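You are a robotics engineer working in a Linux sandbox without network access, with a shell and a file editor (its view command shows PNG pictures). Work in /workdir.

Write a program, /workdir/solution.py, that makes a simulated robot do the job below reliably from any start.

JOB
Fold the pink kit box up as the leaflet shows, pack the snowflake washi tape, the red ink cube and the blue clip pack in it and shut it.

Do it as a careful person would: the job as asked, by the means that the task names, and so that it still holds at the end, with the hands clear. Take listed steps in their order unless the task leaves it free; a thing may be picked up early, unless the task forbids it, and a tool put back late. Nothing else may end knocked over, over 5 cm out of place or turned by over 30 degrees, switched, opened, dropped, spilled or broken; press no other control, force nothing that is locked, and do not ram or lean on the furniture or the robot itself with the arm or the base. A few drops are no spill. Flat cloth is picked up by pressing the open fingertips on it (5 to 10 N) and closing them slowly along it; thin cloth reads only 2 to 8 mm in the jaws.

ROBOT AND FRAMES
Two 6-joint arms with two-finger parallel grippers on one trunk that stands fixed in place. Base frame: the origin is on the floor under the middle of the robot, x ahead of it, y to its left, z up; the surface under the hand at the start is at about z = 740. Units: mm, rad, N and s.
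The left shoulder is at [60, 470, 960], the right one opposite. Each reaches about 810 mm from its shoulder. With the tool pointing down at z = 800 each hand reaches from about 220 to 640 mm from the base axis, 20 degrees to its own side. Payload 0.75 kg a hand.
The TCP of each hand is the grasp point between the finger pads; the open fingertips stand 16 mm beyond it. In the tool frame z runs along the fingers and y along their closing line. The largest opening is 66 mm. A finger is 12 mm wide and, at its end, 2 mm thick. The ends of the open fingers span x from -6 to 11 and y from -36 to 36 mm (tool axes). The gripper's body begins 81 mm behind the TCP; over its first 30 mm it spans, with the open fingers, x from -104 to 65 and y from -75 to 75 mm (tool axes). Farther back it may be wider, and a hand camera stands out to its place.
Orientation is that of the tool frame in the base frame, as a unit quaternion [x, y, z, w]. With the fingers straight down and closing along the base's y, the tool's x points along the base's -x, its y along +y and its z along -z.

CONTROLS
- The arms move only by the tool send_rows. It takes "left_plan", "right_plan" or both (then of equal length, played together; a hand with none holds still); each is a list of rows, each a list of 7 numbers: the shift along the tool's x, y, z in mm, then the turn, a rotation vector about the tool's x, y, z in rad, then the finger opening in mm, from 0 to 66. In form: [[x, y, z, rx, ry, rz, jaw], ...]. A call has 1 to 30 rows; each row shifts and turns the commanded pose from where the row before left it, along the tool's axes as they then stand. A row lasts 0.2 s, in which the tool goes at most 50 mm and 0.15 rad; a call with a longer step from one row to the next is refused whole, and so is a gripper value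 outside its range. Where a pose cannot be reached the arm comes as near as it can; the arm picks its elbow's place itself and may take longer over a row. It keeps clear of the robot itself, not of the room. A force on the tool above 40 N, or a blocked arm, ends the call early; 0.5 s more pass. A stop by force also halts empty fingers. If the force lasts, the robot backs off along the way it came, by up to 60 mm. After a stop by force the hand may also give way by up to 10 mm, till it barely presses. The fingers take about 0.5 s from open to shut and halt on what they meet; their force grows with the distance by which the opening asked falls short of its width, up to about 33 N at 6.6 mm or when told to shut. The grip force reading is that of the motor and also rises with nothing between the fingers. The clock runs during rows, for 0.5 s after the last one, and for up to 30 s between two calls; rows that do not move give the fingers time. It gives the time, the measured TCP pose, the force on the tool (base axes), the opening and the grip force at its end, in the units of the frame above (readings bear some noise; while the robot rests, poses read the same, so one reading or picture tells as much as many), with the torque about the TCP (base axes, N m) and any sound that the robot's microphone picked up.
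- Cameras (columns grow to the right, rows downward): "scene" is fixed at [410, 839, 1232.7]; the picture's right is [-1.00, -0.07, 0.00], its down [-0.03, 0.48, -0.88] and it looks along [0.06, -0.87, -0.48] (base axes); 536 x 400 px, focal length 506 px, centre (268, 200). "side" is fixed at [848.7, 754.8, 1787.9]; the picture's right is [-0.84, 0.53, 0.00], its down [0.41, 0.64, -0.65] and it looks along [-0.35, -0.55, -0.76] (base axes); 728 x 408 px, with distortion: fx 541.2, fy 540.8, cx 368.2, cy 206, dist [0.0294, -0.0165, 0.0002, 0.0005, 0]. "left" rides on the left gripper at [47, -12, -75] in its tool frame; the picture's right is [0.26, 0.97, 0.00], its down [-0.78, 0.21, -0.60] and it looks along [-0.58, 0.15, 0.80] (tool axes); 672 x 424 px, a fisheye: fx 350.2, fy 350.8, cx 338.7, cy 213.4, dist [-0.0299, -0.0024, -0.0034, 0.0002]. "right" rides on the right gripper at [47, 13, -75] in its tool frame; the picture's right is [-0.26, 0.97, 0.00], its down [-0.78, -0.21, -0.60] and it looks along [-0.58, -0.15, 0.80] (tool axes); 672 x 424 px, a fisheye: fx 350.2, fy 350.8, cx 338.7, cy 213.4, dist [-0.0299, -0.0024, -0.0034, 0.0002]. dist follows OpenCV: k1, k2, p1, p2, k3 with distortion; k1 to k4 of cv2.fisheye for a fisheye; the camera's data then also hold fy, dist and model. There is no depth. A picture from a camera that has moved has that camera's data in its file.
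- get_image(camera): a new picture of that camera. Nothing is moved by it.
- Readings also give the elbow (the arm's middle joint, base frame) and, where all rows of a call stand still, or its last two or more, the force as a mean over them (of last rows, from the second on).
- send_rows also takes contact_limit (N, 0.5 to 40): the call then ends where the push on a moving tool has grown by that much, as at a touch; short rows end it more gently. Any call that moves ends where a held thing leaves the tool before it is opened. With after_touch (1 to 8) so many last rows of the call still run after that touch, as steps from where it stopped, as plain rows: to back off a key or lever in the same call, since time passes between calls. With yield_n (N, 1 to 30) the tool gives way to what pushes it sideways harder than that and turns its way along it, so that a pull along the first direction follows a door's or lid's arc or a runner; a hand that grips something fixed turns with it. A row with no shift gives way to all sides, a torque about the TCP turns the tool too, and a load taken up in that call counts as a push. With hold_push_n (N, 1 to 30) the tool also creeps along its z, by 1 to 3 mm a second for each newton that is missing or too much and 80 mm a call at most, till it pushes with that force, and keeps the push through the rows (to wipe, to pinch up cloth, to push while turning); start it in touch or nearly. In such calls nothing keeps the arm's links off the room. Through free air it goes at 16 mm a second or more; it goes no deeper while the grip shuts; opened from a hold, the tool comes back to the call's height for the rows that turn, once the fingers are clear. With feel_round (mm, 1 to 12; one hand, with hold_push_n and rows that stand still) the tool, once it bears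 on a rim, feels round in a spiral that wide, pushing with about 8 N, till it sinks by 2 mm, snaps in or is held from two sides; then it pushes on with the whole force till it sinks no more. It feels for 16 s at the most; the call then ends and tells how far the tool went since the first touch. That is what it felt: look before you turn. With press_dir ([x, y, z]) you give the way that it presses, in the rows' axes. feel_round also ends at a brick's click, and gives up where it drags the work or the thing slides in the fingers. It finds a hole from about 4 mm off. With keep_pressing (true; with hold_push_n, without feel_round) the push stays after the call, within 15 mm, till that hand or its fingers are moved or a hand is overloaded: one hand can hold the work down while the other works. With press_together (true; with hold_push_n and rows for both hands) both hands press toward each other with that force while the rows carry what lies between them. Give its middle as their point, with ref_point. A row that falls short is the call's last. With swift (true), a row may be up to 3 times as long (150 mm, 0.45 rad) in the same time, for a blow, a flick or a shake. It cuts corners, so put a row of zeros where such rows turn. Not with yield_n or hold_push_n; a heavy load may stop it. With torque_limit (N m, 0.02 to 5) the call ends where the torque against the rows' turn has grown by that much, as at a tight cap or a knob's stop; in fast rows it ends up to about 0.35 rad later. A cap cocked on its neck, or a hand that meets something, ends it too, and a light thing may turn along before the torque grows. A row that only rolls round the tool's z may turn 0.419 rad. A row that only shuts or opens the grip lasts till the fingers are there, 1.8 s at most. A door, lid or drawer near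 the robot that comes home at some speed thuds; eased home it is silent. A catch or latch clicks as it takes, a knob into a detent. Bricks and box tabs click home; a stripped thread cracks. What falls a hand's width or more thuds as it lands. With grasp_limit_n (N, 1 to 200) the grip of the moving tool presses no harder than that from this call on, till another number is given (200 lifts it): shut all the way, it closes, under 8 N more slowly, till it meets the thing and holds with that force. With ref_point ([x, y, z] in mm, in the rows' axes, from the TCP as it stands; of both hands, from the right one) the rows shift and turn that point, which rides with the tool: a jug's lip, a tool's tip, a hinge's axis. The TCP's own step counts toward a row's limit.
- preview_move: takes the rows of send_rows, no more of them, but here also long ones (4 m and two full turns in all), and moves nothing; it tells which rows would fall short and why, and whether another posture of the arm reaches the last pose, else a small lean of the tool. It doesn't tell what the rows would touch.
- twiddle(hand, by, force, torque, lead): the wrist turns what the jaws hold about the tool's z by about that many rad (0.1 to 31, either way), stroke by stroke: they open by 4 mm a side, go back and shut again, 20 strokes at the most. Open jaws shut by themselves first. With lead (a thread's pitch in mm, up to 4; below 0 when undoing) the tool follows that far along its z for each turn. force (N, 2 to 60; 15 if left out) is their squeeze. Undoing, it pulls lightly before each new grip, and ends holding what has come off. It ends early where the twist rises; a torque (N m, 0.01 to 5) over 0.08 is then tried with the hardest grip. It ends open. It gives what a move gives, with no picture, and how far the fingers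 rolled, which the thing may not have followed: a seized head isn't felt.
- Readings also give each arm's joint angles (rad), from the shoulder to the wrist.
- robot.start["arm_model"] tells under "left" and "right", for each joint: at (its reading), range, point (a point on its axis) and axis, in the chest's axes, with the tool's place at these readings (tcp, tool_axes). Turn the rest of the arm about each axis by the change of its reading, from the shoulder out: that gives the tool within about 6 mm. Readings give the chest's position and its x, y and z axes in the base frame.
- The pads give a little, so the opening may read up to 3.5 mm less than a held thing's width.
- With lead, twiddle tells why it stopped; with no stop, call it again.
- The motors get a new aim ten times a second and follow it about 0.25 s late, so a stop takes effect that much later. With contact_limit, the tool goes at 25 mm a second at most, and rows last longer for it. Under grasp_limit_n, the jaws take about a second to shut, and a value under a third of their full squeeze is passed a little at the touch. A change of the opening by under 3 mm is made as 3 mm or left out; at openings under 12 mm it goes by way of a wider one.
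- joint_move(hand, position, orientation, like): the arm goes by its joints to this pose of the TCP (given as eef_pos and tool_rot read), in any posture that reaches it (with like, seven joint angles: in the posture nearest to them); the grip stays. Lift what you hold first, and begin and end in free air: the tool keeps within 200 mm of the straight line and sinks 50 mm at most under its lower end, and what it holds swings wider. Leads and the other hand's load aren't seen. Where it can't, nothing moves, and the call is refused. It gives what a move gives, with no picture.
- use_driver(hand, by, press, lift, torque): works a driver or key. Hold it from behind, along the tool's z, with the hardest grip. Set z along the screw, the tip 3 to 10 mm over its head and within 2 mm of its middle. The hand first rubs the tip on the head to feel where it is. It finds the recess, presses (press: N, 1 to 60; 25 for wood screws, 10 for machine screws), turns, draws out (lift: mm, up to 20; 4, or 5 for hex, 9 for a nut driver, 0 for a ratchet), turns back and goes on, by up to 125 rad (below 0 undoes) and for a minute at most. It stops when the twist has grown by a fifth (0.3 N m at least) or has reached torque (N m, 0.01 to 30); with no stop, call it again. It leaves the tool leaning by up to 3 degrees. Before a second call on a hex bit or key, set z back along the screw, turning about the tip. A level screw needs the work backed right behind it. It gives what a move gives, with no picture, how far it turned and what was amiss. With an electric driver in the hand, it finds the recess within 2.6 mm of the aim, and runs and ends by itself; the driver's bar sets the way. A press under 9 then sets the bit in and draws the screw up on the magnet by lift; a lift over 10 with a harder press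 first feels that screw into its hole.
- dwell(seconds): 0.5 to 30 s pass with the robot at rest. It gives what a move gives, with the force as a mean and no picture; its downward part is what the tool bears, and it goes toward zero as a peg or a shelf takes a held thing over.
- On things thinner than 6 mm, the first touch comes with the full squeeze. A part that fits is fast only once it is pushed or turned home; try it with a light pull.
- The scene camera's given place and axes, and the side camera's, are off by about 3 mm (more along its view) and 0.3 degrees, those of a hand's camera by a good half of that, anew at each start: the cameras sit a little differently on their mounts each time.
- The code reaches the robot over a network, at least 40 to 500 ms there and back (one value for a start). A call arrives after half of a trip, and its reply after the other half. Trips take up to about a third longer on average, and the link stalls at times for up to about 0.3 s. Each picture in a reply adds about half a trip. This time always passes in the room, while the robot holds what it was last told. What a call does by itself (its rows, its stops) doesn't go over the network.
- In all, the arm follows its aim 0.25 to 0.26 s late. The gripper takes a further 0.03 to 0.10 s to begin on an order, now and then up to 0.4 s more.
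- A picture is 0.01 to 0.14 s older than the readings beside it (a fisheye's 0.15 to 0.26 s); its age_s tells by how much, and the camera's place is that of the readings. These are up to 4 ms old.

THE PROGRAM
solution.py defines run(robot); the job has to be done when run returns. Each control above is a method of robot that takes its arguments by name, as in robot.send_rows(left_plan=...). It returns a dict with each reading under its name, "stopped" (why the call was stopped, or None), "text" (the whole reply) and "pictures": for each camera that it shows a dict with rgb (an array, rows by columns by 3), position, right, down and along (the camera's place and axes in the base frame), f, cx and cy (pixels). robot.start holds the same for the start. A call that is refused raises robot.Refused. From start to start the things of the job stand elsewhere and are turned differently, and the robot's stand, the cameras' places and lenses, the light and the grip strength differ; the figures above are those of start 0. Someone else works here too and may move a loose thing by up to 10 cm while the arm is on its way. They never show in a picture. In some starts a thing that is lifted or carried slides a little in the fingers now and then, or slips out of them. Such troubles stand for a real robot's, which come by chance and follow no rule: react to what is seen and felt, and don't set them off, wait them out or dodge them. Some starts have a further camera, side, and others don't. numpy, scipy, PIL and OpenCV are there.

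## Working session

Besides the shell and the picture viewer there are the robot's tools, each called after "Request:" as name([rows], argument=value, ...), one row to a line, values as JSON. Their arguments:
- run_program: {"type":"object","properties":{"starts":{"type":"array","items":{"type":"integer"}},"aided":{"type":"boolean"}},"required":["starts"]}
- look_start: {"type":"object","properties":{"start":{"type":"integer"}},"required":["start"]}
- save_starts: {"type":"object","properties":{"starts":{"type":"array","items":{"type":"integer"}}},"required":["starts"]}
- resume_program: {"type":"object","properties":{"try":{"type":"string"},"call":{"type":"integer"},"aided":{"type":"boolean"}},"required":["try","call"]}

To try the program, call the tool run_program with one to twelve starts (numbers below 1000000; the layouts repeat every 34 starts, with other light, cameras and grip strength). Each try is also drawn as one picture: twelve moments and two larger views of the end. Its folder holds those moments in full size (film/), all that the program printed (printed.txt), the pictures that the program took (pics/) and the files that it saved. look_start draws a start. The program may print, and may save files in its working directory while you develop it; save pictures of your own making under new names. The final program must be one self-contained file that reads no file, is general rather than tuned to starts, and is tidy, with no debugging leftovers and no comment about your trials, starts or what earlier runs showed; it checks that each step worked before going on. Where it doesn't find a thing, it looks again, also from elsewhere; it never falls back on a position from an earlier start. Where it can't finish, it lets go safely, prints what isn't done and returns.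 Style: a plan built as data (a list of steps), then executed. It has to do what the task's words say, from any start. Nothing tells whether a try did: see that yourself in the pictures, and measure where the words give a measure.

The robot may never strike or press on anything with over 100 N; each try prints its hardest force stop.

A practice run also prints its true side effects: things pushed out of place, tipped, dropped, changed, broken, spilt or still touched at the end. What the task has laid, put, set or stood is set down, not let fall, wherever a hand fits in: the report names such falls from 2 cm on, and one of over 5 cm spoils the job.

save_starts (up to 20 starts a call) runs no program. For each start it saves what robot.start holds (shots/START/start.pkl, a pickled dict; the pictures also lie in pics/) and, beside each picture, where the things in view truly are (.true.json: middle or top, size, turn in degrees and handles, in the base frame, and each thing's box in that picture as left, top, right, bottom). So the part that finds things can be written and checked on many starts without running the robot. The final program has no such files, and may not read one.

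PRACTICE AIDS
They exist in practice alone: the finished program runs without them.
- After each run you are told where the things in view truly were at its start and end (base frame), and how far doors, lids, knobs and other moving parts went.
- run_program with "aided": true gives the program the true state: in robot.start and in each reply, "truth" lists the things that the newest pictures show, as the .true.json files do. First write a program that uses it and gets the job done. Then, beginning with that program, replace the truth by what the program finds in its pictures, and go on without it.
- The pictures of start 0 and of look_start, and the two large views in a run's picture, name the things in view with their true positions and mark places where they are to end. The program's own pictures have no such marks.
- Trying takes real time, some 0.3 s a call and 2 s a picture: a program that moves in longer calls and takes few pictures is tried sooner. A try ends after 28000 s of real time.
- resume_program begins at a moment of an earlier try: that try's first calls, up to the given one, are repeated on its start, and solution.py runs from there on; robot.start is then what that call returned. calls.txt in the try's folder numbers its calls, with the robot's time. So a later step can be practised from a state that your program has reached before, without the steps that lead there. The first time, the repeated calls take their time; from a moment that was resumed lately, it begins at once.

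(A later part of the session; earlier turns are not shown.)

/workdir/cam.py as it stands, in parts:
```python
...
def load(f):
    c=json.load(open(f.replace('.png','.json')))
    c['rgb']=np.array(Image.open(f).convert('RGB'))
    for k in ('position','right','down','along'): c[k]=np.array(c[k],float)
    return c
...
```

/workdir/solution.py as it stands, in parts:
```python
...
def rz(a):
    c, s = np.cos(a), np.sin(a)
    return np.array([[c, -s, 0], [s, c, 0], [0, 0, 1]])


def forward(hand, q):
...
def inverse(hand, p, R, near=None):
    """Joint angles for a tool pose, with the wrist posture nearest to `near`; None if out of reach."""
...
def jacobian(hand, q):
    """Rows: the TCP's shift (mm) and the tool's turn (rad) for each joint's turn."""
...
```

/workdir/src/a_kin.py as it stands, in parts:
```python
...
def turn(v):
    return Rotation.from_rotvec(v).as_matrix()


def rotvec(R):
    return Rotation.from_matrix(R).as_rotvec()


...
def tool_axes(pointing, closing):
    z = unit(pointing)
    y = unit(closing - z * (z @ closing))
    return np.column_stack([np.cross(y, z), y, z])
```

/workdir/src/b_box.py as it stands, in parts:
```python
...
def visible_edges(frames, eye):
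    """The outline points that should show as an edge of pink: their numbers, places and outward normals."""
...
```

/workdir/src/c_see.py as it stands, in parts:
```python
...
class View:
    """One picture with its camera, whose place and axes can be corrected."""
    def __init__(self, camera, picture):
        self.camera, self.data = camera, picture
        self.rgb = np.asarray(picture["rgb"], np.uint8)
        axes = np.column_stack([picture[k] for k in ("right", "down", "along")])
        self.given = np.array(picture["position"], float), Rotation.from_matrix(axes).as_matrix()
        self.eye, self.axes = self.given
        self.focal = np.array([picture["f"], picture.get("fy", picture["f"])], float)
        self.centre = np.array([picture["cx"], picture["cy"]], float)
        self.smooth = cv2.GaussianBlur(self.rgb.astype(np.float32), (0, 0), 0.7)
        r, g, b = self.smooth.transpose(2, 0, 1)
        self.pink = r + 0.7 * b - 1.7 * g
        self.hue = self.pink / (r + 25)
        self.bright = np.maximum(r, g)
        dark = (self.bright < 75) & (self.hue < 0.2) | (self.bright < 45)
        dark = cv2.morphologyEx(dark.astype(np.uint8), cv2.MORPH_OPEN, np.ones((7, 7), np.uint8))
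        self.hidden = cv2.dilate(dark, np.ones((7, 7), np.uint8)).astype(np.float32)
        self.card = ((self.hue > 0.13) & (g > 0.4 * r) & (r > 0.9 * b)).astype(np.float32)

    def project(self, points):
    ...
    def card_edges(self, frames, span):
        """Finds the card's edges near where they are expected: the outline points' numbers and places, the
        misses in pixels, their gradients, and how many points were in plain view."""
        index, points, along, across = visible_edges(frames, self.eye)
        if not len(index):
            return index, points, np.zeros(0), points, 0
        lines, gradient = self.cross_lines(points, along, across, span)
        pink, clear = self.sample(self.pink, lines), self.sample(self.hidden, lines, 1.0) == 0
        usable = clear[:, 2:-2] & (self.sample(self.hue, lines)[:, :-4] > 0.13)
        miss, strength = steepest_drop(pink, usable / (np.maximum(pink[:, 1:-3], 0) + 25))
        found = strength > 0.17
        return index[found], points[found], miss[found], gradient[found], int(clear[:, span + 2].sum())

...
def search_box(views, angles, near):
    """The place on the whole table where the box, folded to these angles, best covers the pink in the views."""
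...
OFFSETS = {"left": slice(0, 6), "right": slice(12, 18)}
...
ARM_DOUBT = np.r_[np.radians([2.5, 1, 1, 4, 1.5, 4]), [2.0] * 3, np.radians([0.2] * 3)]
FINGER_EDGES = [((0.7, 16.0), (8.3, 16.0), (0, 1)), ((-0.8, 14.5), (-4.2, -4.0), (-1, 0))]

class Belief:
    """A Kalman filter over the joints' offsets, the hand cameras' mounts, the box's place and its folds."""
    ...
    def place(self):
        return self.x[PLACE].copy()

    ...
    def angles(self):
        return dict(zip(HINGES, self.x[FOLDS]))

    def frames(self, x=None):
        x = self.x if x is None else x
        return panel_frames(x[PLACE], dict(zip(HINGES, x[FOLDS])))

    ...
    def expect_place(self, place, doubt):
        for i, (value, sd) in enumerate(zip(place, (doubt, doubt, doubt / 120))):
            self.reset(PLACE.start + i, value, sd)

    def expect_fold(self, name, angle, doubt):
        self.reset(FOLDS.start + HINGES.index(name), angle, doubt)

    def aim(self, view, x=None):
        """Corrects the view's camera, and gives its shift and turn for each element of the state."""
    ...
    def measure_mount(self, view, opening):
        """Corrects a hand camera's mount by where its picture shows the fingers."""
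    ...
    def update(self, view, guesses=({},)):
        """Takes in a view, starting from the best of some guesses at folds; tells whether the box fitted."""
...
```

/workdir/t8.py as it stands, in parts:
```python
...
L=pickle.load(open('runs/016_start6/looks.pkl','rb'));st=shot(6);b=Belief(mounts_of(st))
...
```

```bash
cd /workdir; python - <<'E'
s=open('src/c_see.py').read()
s=s.replace("""        self.hue = self.pink / (r + 25)
        self.bright = np.maximum(r, g)
        dark = (self.bright < 75) & (self.hue < 0.2) | (self.bright < 45)
""","""        self.bright = np.maximum(r, g)
        hue = self.pink / (r + 25)
        neutral = np.median(np.r_[hue[(hue < 0.1) & (g > 110)], 0.0])
        self.hue = hue - np.clip(neutral + 0.1, 0.06, 0.17)
        dark = (self.bright < 75) & (self.hue < 0.12) | (self.bright < 45)
""").replace("((self.hue > 0.13) & (g","((self.hue > 0) & (g").replace("[:, :-4] > 0.13)","[:, :-4] > 0)")
s=s.replace("[((0.7, 16.0), (8.3, 16.0), (0, 1)), ((-0.8, 14.5), (-4.2, -4.0), (-1, 0))]","[((0.5, 16.0), (8.0, 16.0), (0, 1)), ((-1.1, 14.5), (-4.5, -4.0), (-1, 0))]")
open('src/c_see.py','w').write(s)
E
cat > src/d_move.py <<'E'
# ---------------------------------------------------------------- Moving the arms

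ROW_TIME = 0.2
STIFFNESS = np.array([70.0, 330, 240, 16, 60, 12])
LAG = np.array([[0, 25, 25, 150, 150, 0], [5, 13, 9, 3, 3, 5], [0] * 6]).T / 1000
LAG_DOUBT = np.array([[0, 20, 25, 100, 100, 0], [2, 4, 4, 2, 2, 3], [1] * 6]).T / 1000


class Trouble(Exception):
    """A step did not go as planned."""


@dataclass
class Way:
    """A pose of the point between the fingertips, the opening asked, and a push that the hand makes at a point."""
    p: np.ndarray
    R: np.ndarray
    jaw: float = WIDE
    push: np.ndarray = field(default_factory=lambda: np.zeros(3))
    lever: np.ndarray = field(default_factory=lambda: np.zeros(3))

    def moved(self, shift, **changes):
        return replace(self, **{"p": self.p + shift, "push": np.zeros(3), **changes})

    def toward(self, other, share):
        mix = lambda a, b: a + (b - a) * share
        return Way(mix(self.p, other.p), self.R @ turn(rotvec(self.R.T @ other.R) * share), mix(self.jaw, other.jaw),
                   mix(self.push, other.push), mix(self.lever, other.lever))


def strain(hand, ways):
    """How far a run of poses goes beyond the joints' comfortable ranges (below 0 if it stays within them)."""
    q = np.array([inverse(hand, way.p, way.R) for way in ways])
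    jumps = abs(np.diff(q, axis=0)).max(initial=0) - 2.5
    return max((JOINT_LOW - q).max(), (q - JOINT_HIGH).max(), jumps)


class Arm:
    """Turns poses into rows, allowing for the joints' offsets, sag, friction and give."""

    def __init__(self, hand, belief, reply):
        self.hand, self.belief = hand, belief
        self.lag = LAG.copy()
        self.lag_doubt = np.array([np.diag(d ** 2) for d in LAG_DOUBT])
        self.sense = np.zeros(6)
        self.read(reply)
        self.start_from_reading()

    def read(self, reply):
        self.q = np.delete(reply[f"{self.hand}_joint angles"], 2)
        self.force = np.array(reply[f"{self.hand}_wrist_force"])
        self.opening = reply[f"{self.hand}_opening"]
        self.tcp = np.array(reply[f"{self.hand}_eef_pos"]), Rotation.from_quat(reply[f"{self.hand}_tool_rot"]).as_matrix()

    def start_from_reading(self):
        self.command, self.q_aim, self.q_command = self.tcp, self.q.copy(), self.q.copy()
        self.aim = Way(*self.pose, float(np.clip(self.opening, 0, WIDE)))

    @property
    def offsets(self):
        return self.belief.x[OFFSETS[self.hand]]

    @property
    def pose(self):
        return forward(self.hand, self.q + self.offsets)

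    def lag_terms(self):
        p, R = forward(self.hand, self.q_aim)
        return np.c_[jacobian(self.hand, self.q_aim, p - 166 * R[:, 2])[2] / 1000, self.sense, np.ones(6)]

    def give(self, way, q):
        return jacobian(self.hand, q, way.p + way.lever)[:3].T @ way.push / 1000 / STIFFNESS

    def rows_to(self, way):
        q = inverse(self.hand, way.p, way.R)
        give = self.give(way, q)
        change = q - self.offsets - self.q_aim + 0.3 * (give - self.give(self.aim, q))
        self.sense = np.clip(self.sense + change / 0.002, -1, 1)
        self.aim, self.q_aim = way, q - self.offsets
        self.q_command = self.q_aim + (self.lag * self.lag_terms()).sum(1) + give
        p, R = forward(self.hand, self.q_command)
        (p0, R0), self.command = self.command, (p - R @ TIPS, R)
        shift, spin = self.command[0] - p0, rotvec(R0.T @ R)
        n = int(max(np.linalg.norm(shift) / 48, np.linalg.norm(spin) / 0.147)) + 1
        jaw = float(np.clip(way.jaw, 0, WIDE))
        return [[*((R0 @ turn(spin * i / n)).T @ shift / n).tolist(), *(spin / n).tolist(), jaw] for i in range(n)]

    def line(self, ways, speed):
        """Ways one row apart along straight lines through the given ones."""
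        steps, last = [], self.aim
        for way in ways:
            n = 1 + int(max(np.linalg.norm(way.p - last.p) / (speed * ROW_TIME),
                            np.linalg.norm(rotvec(last.R.T @ way.R)) / min(0.13, speed * ROW_TIME / 110),
                            np.linalg.norm(way.push - last.push) / 4.5, abs(way.jaw - last.jaw) / 23))
            steps += [last.toward(way, (i + 1) / n) for i in range(n)]
            last = way
        return steps

    def swing(self, way):
        """Ways one row apart along a straight line of the joints, easing off at its end."""
        a, b = inverse(self.hand, self.aim.p, self.aim.R), inverse(self.hand, way.p, way.R)
        poses = [forward(self.hand, q) for q in np.linspace(a, b, 13)]
        n = 1 + int(12 * max(max(np.linalg.norm(p1 - p0) / 40, np.linalg.norm(rotvec(R0.T @ R1)) / 0.135)
                             for (p0, R0), (p1, R1) in zip(poses, poses[1:])))
        shares = np.r_[np.arange(1, n), n - 0.4, n - 0.1, n] / n
        return [Way(*forward(self.hand, a + (b - a) * share), way.jaw) for share in shares]

    def learn(self):
        """Learns from how far the joints have come to rest off their command in free air."""
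        for j, terms in enumerate(self.lag_terms()):
            if abs(self.sense[j]) > 0.9:
                P = self.lag_doubt[j] + np.diag([0, 0, 0.0015 ** 2])
                gain = P @ terms / (terms @ P @ terms + 0.0008 ** 2)
                self.lag[j] += gain * np.clip(self.q_command[j] - self.q[j] - terms @ self.lag[j], -0.02, 0.02)
                self.lag_doubt[j] = P - np.outer(gain, terms @ P)


class Body:
    """The robot: both arms, and what their cameras have shown."""

    def __init__(self, robot):
        self.robot, start = robot, robot.start
        mounts = {}
        for hand in HANDS:
            eye, axes = View(hand, start["pictures"][hand]).given
            R = Rotation.from_quat(start[f"{hand}_tool_rot"]).as_matrix()
            mounts[hand] = R.T @ (eye - start[f"{hand}_eef_pos"]) - TIPS, R.T @ axes
        self.belief = Belief(mounts)
        self.arms = {hand: Arm(hand, self.belief, start) for hand in HANDS}
        self.fixed_cameras = [camera for camera in start["pictures"] if camera not in HANDS]
        self.mount_known = {hand: self.belief.measure_mount(View(hand, start["pictures"][hand]), arm.opening)
                            for hand, arm in self.arms.items()}
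        self.heard = ""

    def take(self, reply):
        self.heard += reply["text"]
        for arm in self.arms.values():
            arm.read(reply)

    def play(self, steps, free=False, **options):
        """Sends one or both hands through ways that are one row apart."""
        plans = {hand: [row for way in ways for row in self.arms[hand].rows_to(way)] for hand, ways in steps.items()}
        length = max(map(len, plans.values()))
        for rows in plans.values():
            rows += [[0.0] * 6 + rows[-1][6:]] * (length - len(rows))
        for i in range(0, length, 30):
            reply = self.robot.send_rows(**{f"{hand}_plan": rows[i:i + 30] for hand, rows in plans.items()}, **options)
            self.take(reply)
            if reply["stopped"]:
                for hand in plans:
                    self.arms[hand].start_from_reading()
                raise Trouble(f"the move was stopped: {reply['stopped']}")
        for hand in plans if free else ():
            self.arms[hand].learn()

    def move(self, hand, *ways, speed=120, **options):
        self.play({hand: self.arms[hand].line(ways, speed)}, **options)

    def travel(self, **goals):
        self.play({hand: self.arms[hand].swing(way) for hand, way in goals.items()}, free=True)

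    def settle(self, hand, tolerance=1.2):
        """Brings a hand in free air closer to where it was sent."""
        arm = self.arms[hand]
        for _ in range(4):
            if np.linalg.norm(arm.pose[0] - arm.aim.p) < tolerance:
                return
            miss = arm.q_aim - arm.q
            arm.sense = np.where(abs(miss) > [0.001, 0.001, 0.0015, 0.004, 0.003, 0.01], np.sign(miss), arm.sense)
            self.play({hand: [arm.aim]}, free=True)

    def jump(self, hand, way):
        """Goes by the robot's own joint move, which also makes the commanded pose known."""
        arm = self.arms[hand]
        q = inverse(hand, way.p, way.R) - arm.offsets
        p, R = forward(hand, q)
        self.take(self.robot.joint_move(hand=hand, position=(p - R @ TIPS).tolist(), like=np.insert(q, 2, 0).tolist(),
                                        orientation=Rotation.from_matrix(R).as_quat().tolist()))
        arm.command, arm.q_aim, arm.q_command = (p - R @ TIPS, R), q, q
        arm.aim, arm.sense = replace(way, jaw=arm.aim.jaw), np.zeros(6)

    def wait(self, seconds):
        self.take(self.robot.dwell(seconds=seconds))

    def picture(self, camera):
        view = View(camera, self.robot.get_image(camera=camera)["pictures"][camera])
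        if camera in HANDS and not self.mount_known[camera] and self.arms[camera].opening > 55:
            self.mount_known[camera] = self.belief.measure_mount(view, self.arms[camera].opening)
        self.belief.aim(view)
        return view

    def look(self, camera, guesses=({},)):
        return self.belief.update(self.picture(camera), guesses)
E
cat > src/e_skills.py <<'E'
# ---------------------------------------------------------------- Skills

DOWN = tool_axes(-UP, np.array([0.0, 1.0, 0.0]))
PARKED = {"left": Way(np.array([300.0, 400.0, 990.0]), DOWN), "right": Way(np.array([300.0, -400.0, 990.0]), DOWN)}


class Crease:
    """Places and hand poses about a crease. Angles count from the flat panel, as the fold's do."""

    def __init__(self, frames, name, along=0.0, flip=1):
        parent, hinge, outward, _ = PANELS[name]
        R, t = frames[parent]
        self.out, self.up, self.flip = R @ [*outward, 0], R[:, 2], flip
        self.origin = t + R @ [*hinge, 0] + np.cross(self.out, self.up) * along

    def ray(self, angle):
        return self.out * cos(angle) + self.up * sin(angle)

    def point(self, radius, angle, outside=0.0):
        return self.origin + radius * self.ray(angle) + outside * self.ray(angle - 90)

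    def hand(self, point, finger, angle, gap, squeeze=0.0, push=np.zeros(3)):
        """The fingers parallel to a panel at this angle, with the outer (1) or inner (-1) one's tip at a point."""
        lever = finger * gap / 2 * self.ray(angle - 90)
        R = tool_axes(-self.ray(angle), self.flip * self.ray(angle - 90))
        return Way(point - lever, R, max(0.0, gap - squeeze), push, lever)


def lift_ways(crease, length):
    """One fingertip holds the parent down; the other pushes on the flap's edge and takes it up as the hand rolls."""
    inside = min(13.0, WIDE - length - 6)
    anchor, press = crease.point(inside, 180, CARD / 2), -13 * UP
    span = length + inside
    above = crease.hand(anchor + 6 * UP, -1, 87, span + 6)
    down = [crease.hand(anchor, -1, 87, span + 6), crease.hand(anchor, -1, 87, span + 6, push=press)]
    squeeze = [crease.hand(anchor, -1, 87, span, 7, press)] * 4
    roll = []
    for lean in np.r_[1:10:1.5, 10:44:3]:
        angle = lean + np.degrees(np.arcsin(inside * sin(lean) / length))
        gap = np.linalg.norm(crease.point(length, angle) - anchor)
        roll.append(crease.hand(anchor, -1, 87 + lean, gap, 7, press))
    back = [crease.hand(anchor, -1, 130, WIDE, push=press)] * 2 + [crease.hand(anchor, -1, 90, WIDE, push=press / 3)]
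    return above, down, squeeze, roll, back


def pinch_ways(crease, length, angle):
    """The jaws close on a flap that stands at a small angle, while the hand rises and sets it upright."""
    depth = length * sin(angle) - 2
    ways = []
    for a in np.linspace(angle, 90, 10):
        gap = min(WIDE, depth / np.tan(np.radians(a)) + CARD / sin(a))
        ways.append(crease.hand(crease.point(length, a, CARD / 2) - (depth + 2) * UP, 1, 90, gap, 10, -3 * UP))
    return ways, length - depth - 2


def bend_ways(crease, radius, first, last):
    return [crease.hand(crease.point(radius, a), 0, a, 0, push=-4 * UP) for a in np.linspace(first, last, 9)]
E
cat > harness.py <<'E'

# ================= dev harness
import pickle,os
np.set_printoptions(precision=1,suppress=True,linewidth=200)
def _short(n): return 'flap' if n=='lid flap' else 'lid' if n=='lid' else ''.join(w[0] for w in n.split())
class Spy:
    def __init__(s,robot,n=0): s.r=robot;s.start=robot.start;s.Refused=robot.Refused;s.n=n;s.T={};s.t=0;s.note(robot.start)
    def note(s,r):
        s.t=r.get('t',s.t);s.last=r
        for t in r.get('truth',[]): s.T[t['name'].replace('pink kit box ','')]=t
    def __getattr__(s,name):
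        f=getattr(s.r,name)
        def g(**k):
            s.n+=1;r=f(**k);s.note(r)
            extra=[l for l in r['text'].split('\n') if not l.startswith(('left_','right_','t:','chest','truth'))and l.strip()]
            if name!='get_image' and (r['stopped'] or any(w in ' '.join(extra) for w in('short','sound','click','commanded','heard'))): print('   !',s.n,' | '.join(extra)[:330])
            return r
        return g
def show(body,tag,hand=None):
    s=body.robot;b=s.T.get('pink kit box');B=body.belief;o=f"[{s.n} {s.t:.0f}s] {tag}"
    if b: o+=f" box {b['centre'][0]:.0f},{b['centre'][1]:.0f},{b['centre'][2]-741:.0f} y{b['yaw']:.0f} t{b['tilt']} "+' '.join(f"{_short(n)}={t['now']:.0f}" for n,t in s.T.items() if 'now' in t and abs(t['now'])>1.5)
    if hand:
        a=body.arms[hand];R=rz(B.place[2]);o+=f" | at {R.T@(a.pose[0]-[*B.place[:2],740])} miss {R.T@(a.pose[0]-a.aim.p)} F {R.T@a.force} o{a.opening}"
    print(o)
def overlay(v,frames,span=4):
    im=v.rgb.copy();i,p,_,_=visible_edges(frames,v.eye)
    for u in v.project(p):
        if abs(u).max()<2000: cv2.circle(im,tuple((u*8).astype(int)),7,(0,0,255),-1,cv2.LINE_AA,3)
    i,p,m,g,n=v.card_edges(frames,span)
    for u,mm in zip(v.project(p),m): cv2.circle(im,tuple((u*8).astype(int)),8,(0,200,0) if abs(mm)<1.5 else (255,120,0),-1,cv2.LINE_AA,3)
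    return im
_update=Belief.update;SPY=[None]
def _upd(B,view,guesses=({},)):
    pre=(B.x.copy(),B.P.copy());ok=_update(B,view,guesses);s=SPY[0];n=s.n
    pickle.dump(dict(camera=view.camera,pic=view.data,x=pre[0],P=pre[1],mounts=B.mounts,guesses=guesses,T=dict(s.T)),open(f'look_{n:03d}.pkl','wb'))
    cv2.imwrite(f'ov_{n:03d}_{view.camera}.jpg',overlay(view,B.frames())[...,::-1])
    bad=' '.join(f"{_short(k)}={a:.0f}"+(f"/{s.T[k]['now']:.0f}" if k in s.T else '') for k,a in B.angles.items() if (abs(a-s.T[k]['now'])>3.5 if k in s.T else abs(a)>3))
    print(f"   look {n} {view.camera} {'ok' if ok else 'FAIL'} {B.quality} {B.place*[1,1,57.3]} {bad}");return ok
Belief.update=_upd
def save(body,tag,extra=None):
    A={h:{k:(vars(v) if k=='aim' else v) for k,v in vars(a).items() if k!='belief'} for h,a in body.arms.items()}
    rest={k:v for k,v in vars(body).items() if k not in('robot','belief','arms')}
    pickle.dump(dict(B=vars(body.belief),A=A,rest=rest,n=body.robot.n,T=body.robot.T,extra=extra),open(f'ck_{tag}.pkl','wb'));print(f'== {tag} call {body.robot.n} t {body.robot.t:.0f}')
def begin(robot,cls,ck=None):
    if not ck:
        SPY[0]=Spy(robot);return cls(SPY[0])
    d=pickle.load(open(ck,'rb'));b=cls.__new__(cls);vars(b).update(d['rest']);SPY[0]=b.robot=Spy(robot,d['n']);b.robot.T={**d['T'],**b.robot.T}
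    b.belief=Belief.__new__(Belief);vars(b.belief).update(d['B']);b.arms={}
    for h,v in d['A'].items():
        a=b.arms[h]=Arm.__new__(Arm);vars(a).update(v);a.aim=Way(**v['aim']);a.belief=b.belief
    return b
E
cat > x1.py <<'E'
def run(robot):
    b=begin(robot,Body);B=b.belief;L=b.arms['left']
    B.expect_place(search_box([View(c,robot.start['pictures'][c]) for c in b.fixed_cameras],B.angles,np.array([400,180.]))[1],8)
    for h in('right','left'): b.jump(h,PARKED[h])
    P=lambda *v:np.array([*B.place[:2],740])+rz(B.place[2])@np.array(v,float)
    V=lambda *v:rz(B.place[2])@np.array(v,float)
    for s,lean in((1,0),(-1,.3),(1,-.3)):
        R=tool_axes(V(lean,0,-1),V(s,0,0));w=Way(P(0,20,130)+R[:,0]*70,R);print(strain('left',[w]))
        if strain('left',[w])<0: b.travel(left=w);b.look('left')
    print(np.degrees(L.offsets),L.lag.T*1000)
    save(b,'cal')
    for name in('left side','right side'):
        def all_ways(flip):
            c=Crease(B.frames(),name,0,flip);a,*r=lift_ways(c,47.3);return [a]+sum(r,[])+bend_ways(c,30,90,140)
        flip=min((1,-1),key=lambda f:strain('left',all_ways(f)));print(flip,strain('left',all_ways(flip)))
        b.travel(left=all_ways(flip)[0].moved(90*UP));b.look('left')
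        c=Crease(B.frames(),name,0,flip);above,down,squeeze,roll,back=lift_ways(c,47.3)
        b.move('left',above.moved(12*UP),above,speed=100,free=True);show(b,'above','left');b.settle('left');show(b,'settled','left')
        b.move('left',*down,speed=15);show(b,'down','left')
        b.move('left',*squeeze,grasp_limit_n=11);show(b,'squeeze','left')
        b.move('left',*roll[:7]);show(b,'roll','left');b.move('left',*roll[7:]);show(b,'roll','left')
        b.move('left',*back,speed=80);show(b,'back','left')
        ways,r=pinch_ways(c,47.3,23)
        b.move('left',*ways,grasp_limit_n=30);show(b,'pinch','left')
        b.move('left',*bend_ways(c,r,90,140));show(b,'bent','left');b.look('side');b.wait(8);show(b,'held','left')
        b.move('left',*bend_ways(c,r,140,85));w=L.aim
        b.move('left',w.moved(0,jaw=40),w.moved(40*UP,jaw=40),w.moved(100*UP,jaw=66));show(b,'off','left')
        B.expect_place(B.place,10);B.expect_fold(name,80,12);b.look('left',({name:80},{name:0},{name:30}))
        save(b,name[0])
E
cat > build.sh <<'E'
#!/bin/bash
cd /workdir; python - "$@" <<'P'
import sys,glob
parts=[open(f).read().rstrip()+'\n' for f in sorted(glob.glob('src/*.py'))]
s='\n\n'.join(parts)+''.join('\n'+open(f).read() for f in sys.argv[1:])
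open('solution.py','w').write(s);compile(s,'solution.py','exec');print(len(s.split('\n')),'lines')
P
E
chmod +x build.sh; ./build.sh harness.py x1.py; python t8.py | head -12
```

```text
798 lines
0 [np.True_, np.True_] [(181, [-3.0, -2.0], 1), (92, [1.0, 2.0], 1)]
1 [np.True_, np.True_] [(180, [1.0, -1.0], 1), (90, [1.0, -5.0], 1)]
2 [np.True_, np.True_] [(177, [1.0, -5.0], 2), (93, [1.0, -13.0], 2)]
10 [np.True_, np.True_] [(41, [-5.0, -3.0], 0), (0, [99.0, -711.0], -50)]
11 [np.True_, np.True_] [(173, [0.0, 0.0], 1), (89, [-4.0, 12.0], 1)]
12 [np.True_, np.True_] [(183, [2.0, 1.0], 0), (95, [6.0, 13.0], 0)]
13 [np.True_, np.False_] [(167, [3.0, 3.0], -2), (92, [3.0, 3.0], -2)]
27 [np.True_, np.True_] [(176, [-1.0, 4.0], 0), (94, [3.0, 16.0], 0)]
31 [np.True_, np.True_] [(168, [2.0, -5.0], 0), (90, [6.0, -13.0], 0)]
67 [0.11 0.28 0.05] [1.37 1.15 1.51] 11.960073232650757
[ 0.48  0.59 -0.03  0.    0.    0.  ]
[ 0.85  0.89 -0.9   0.    0.    0.  ]
```

Request:
run_program(starts=[19], aided=true)

```text
start 19: the program ran to its end; ended at 100 s after 46 calls; force stops 0; side effects: none; picture: runs/017_start19/film.png
truly, at the start (base frame, mm): pink kit box middle [411.0, 219.0, 741.0], turned 7.0 degrees; snowflake washi tape middle [485.0, -61.0, 757.0], turned -85.0 degrees; pink kit box inside top [410.0, 220.0, 743.0], turned 7.0 degrees; red ink cube middle [407.0, -53.0, 757.0], turned 83.0 degrees; blue clip pack middle [335.0, -21.0, 757.0], turned 69.0 degrees; pink kit box back wall middle [400.0, 308.0, 741.0], turned to -0.0 degrees (shut 90.0, open 0.0); pink kit box left back ear middle [301.0, 295.0, 741.0], turned to 0.0 degrees (shut 90.0, open 0.0); pink kit box left side middle [311.0, 206.0, 741.0], turned to -0.0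 degrees (shut 90.0, open 0.0); pink kit box lid middle [389.0, 392.0, 741.0], turned to -0.0 degrees (shut 90.0, open 0.0); pink kit box left lid wing middle [300.0, 384.0, 741.0], turned to 0.0 degrees (shut 90.0, open 0.0); pink kit box right back ear middle [499.0, 320.0, 741.0], turned to 0.0 degrees (shut 90.0, open 0.0); pink kit box right side middle [510.0, 231.0, 741.0], turned to -0.0 degrees (shut 90.0, open 0.0); pink kit box front wall middle [422.0, 129.0, 741.0], turned to -0.0 degrees (shut 90.0, open 0.0); pink kit box left front ear middle [323.0, 115.0, 741.0], turned to -0.0 degrees (shut 90.0, open 0.0); pink kit box right lid wing middle [478.0, 406.0, 741.0], turned to 0.0 degrees (shut 90.0, open 0.0); pink kit box wall top middle [425.0, 102.0, 741.0], turned to -0.0 degrees (shut 90.0, open 0.0)
truly, at the end (base frame, mm): pink kit box middle [407.0, 216.0, 742.0], turned 4.0 degrees; snowflake washi tape middle [485.0, -61.0, 757.0], turned -85.0 degrees; pink kit box inside top [407.0, 217.0, 743.0], turned 4.0 degrees; red ink cube middle [407.0, -53.0, 757.0], turned 83.0 degrees; blue clip pack middle [335.0, -21.0, 757.0], turned 69.0 degrees; pink kit box right side middle [507.0, 223.0, 742.0], turned to 0.0 degrees (shut 90.0, open 0.0); pink kit box right front ear middle [514.0, 131.0, 742.0], turned to 0.0 degrees (shut 90.0, open 0.0); pink kit box right back ear middle [500.0, 312.0, 742.0], turned to 0.1 degrees (shut 90.0, open 0.0); pink kit box front wall middle [414.0, 126.0, 742.0], turned to 0.0 degrees (shut 90.0, open 0.0); pink kit box back wall middle [400.0, 306.0, 741.0], turned to -0.0 degrees (shut 90.0, open 0.0); pink kit box wall top middle [416.0, 99.0, 742.0], turned to -0.0 degrees (shut 90.0, open 0.0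); pink kit box left side middle [323.0, 209.0, 764.0], turned to 70.9 degrees (shut 90.0, open 0.0); pink kit box inner wall middle [418.0, 72.0, 742.0], turned to -0.0 degrees (shut 90.0, open 0.0); pink kit box left front ear middle [330.0, 117.0, 764.0], turned to -1.0 degrees (shut 90.0, open 0.0); pink kit box left back ear middle [316.0, 299.0, 764.0], turned to -1.0 degrees (shut 90.0, open 0.0); pink kit box right lid wing middle [483.0, 400.0, 742.0], turned to 0.0 degrees (shut 90.0, open 0.0)
truly, parts that move: pink kit box back wall turns from 90 (shut) to 0 (open) degrees: -0 at the start, -0 to -0 on the way, -0 at the end; pink kit box left back ear turns from 90 (shut) to 0 (open) degrees: 0 at the start, -9 to 0 on the way, -1 at the end; pink kit box left side turns from 90 (shut) to 0 (open) degrees: -0 at the start, -0 to 140.6 on the way, 70.9 at the end; pink kit box lid turns from 90 (shut) to 0 (open) degrees: -0 at the start, -0 to -0 on the way, 0 at the end; pink kit box left lid wing turns from 90 (shut) to 0 (open) degrees: 0 at the start, 0 to 0 on the way, 0 at the end; pink kit box right back ear turns from 90 (shut) to 0 (open) degrees: 0 at the start, 0 to 0.1 on the way, 0.1 at the end; pink kit box right side turns from 90 (shut) to 0 (open) degrees: -0 at the start, -0 to 10.6 on the way, 0 at the end; pink kit box front wall turns from 90 (shut) to 0 (open) degrees: -0 at the start, -0 to 0.1 on the way, 0 at the end
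0.8] F [ 3.3 -0.3 14.3] o65.3
[17 34s] squeeze box 409,218,0 y7 t0  | at [-96.4   1.6   1.9] miss [-2.6  1.6  0.5] F [-3.8  1.8 17. ] o56.6
[18 36s] roll box 409,218,0 y7 t0 ls=12 | at [-95.8   1.5   7.6] miss [-2.5  1.5  1. ] F [-3.5  4.4 18.7] o56.0
[19 39s] roll box 409,218,0 y7 t0 ls=10 | at [-87.    0.8  19.8] miss [-2.2  0.8 -0.8] F [-4.9  1.4 17.8] o46.4
[20 41s] back box 413,217,0 y7 t0 ls=10 | at [-98.6   0.4   3.4] miss [-1.8  0.4  0.4] F [ 0.8 -0.9  2.3] o65.3
[21 44s] pinch box 432,217,0 y6 t0 ls=50 | at [-82.1  -0.8  30.3] miss [-5.6 -0.8  0. ] F [-4.3  2.3  7.5] o8.0
[22 46s] bent box 414,217,0 y4 t0 lbe=-2 ls=138 lfe=-2 | at [-44.    0.1  28.9] miss [10.4  0.1  8.9] F [ 2.   1.5 18.9] o1.9
   look 23 side ok (204, 291) [401.2 208.1   4.7] ls=-0/139
[24 55s] held box 414,218,0 y5 t0 lbe=-9 ls=141 lfe=-9 | at [-43.9   0.8  27.3] miss [ 2.5 -6.6  7.3] F [ 2.6 -0.9 15. ] o2.2
[26 60s] off box 413,219,1 y5 t0 ls=83 | at [-75.    7.6 128.8] miss [-4.   1.3 -1.4] F [-0.5 -0.1 -1.4] o65.9
   look 27 left ok (138, 139) [403.1 209.5   2.9] 
== l call 27 t 60
1 -0.2510055379247979
   look 29 left ok (100, 100) [403.3 209.    2.7] 
[30 68s] above box 413,219,1 y5 t0 ls=83 | at [98.5 -0.6  8.5] miss [ 1.7 -0.6  1.2] F [-0.1 -0.4  1.1] o65.9
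[34 71s] settled box 413,219,1 y5 t0 ls=83 | at [98.6 -0.6  7.9] miss [ 1.8 -0.6  0.7] F [ 0.3 -0.4 -1.5] o65.9
[35 73s] down box 413,219,0 y5 t0 ls=83 | at [99.8 -0.9  3.2] miss [ 3.  -0.9  1.9] F [-0.3 -1.7 12.6] o65.9
[36 74s] squeeze box 413,219,0 y5 t0 ls=83 | at [96.  -1.1  3. ] miss [ 2.3 -1.1  1.6] F [ 2.6 -0.8  6.7] o54.4
[37 76s] roll box 413,219,0 y6 t0 ls=83 rs=11 | at [94.6 -0.3  7.2] miss [ 1.3 -0.3  0.6] F [ 4.5 -1.7  6.6] o54.1
[38 79s] roll box 410,219,0 y6 t0 ls=83 | at [83.1  1.8 19.3] miss [-1.7  1.8 -1.3] F [ 3.6 -0.2  8.8] o47.4
[39 81s] back box 408,219,0 y6 t0 ls=83 | at [95.5 -0.5  3.9] miss [-1.3 -0.5  0.9] F [-4.4  2.6  5.2] o65.9
[40 84s] pinch box 417,217,1 y6 t0 ls=83 | at [75.  -0.4 26.5] miss [-1.5 -0.4 -3.8] F [ 4.  -2.8 -1.9] o0.0
[41 86s] bent box 412,216,1 y5 t0 ls=72 | at [49.2  1.  13.1] miss [-5.2  1.  -6.9] F [ 0.1 -0.9  1.5] o0.0
   look 42 side ok (201, 224) [406.6 213.4   3.9] ls=82/72
[43 95s] held box 411,216,1 y5 t0 ls=72 | at [49.3  1.  12.9] miss [-1.5  6.3 -7.1] F [ 0.5 -0.4  2.1] o0.0
[45 99s] off box 407,216,1 y4 t0 ls=71 | at [ 73.   -2.3 129.2] miss [-2.4  3.4 -1. ] F [ 0.2 -0.  -1.8] o65.6
   look 46 left ok (82, 106) [401.3 210.2   3. ] ls=82/71
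== r call 46 t 99
```

```bash
cd /workdir; ls; wc -l src/*.py harness.py x1.py
```

```text
build.sh
cam.py
dev.py
exp1.py
exp2.py
exp3.py
exp4.py
exp5.py
exp6.py
harness.py
kin.py
lay.py
model.py
off.py
pics
poses.json
ref.npy
runs
see.py
sheet.py
shots
solution.py
src
start0
t1.py
t2.py
t3.py
t4.py
t5.py
t6.py
t7.py
t8.py
t9.py
v
x1.py
xlib.py
   99 src/a_kin.py
  109 src/b_box.py
  249 src/c_see.py
  193 src/d_move.py
   57 src/e_skills.py
   51 harness.py
   29 x1.py
  787 total
```

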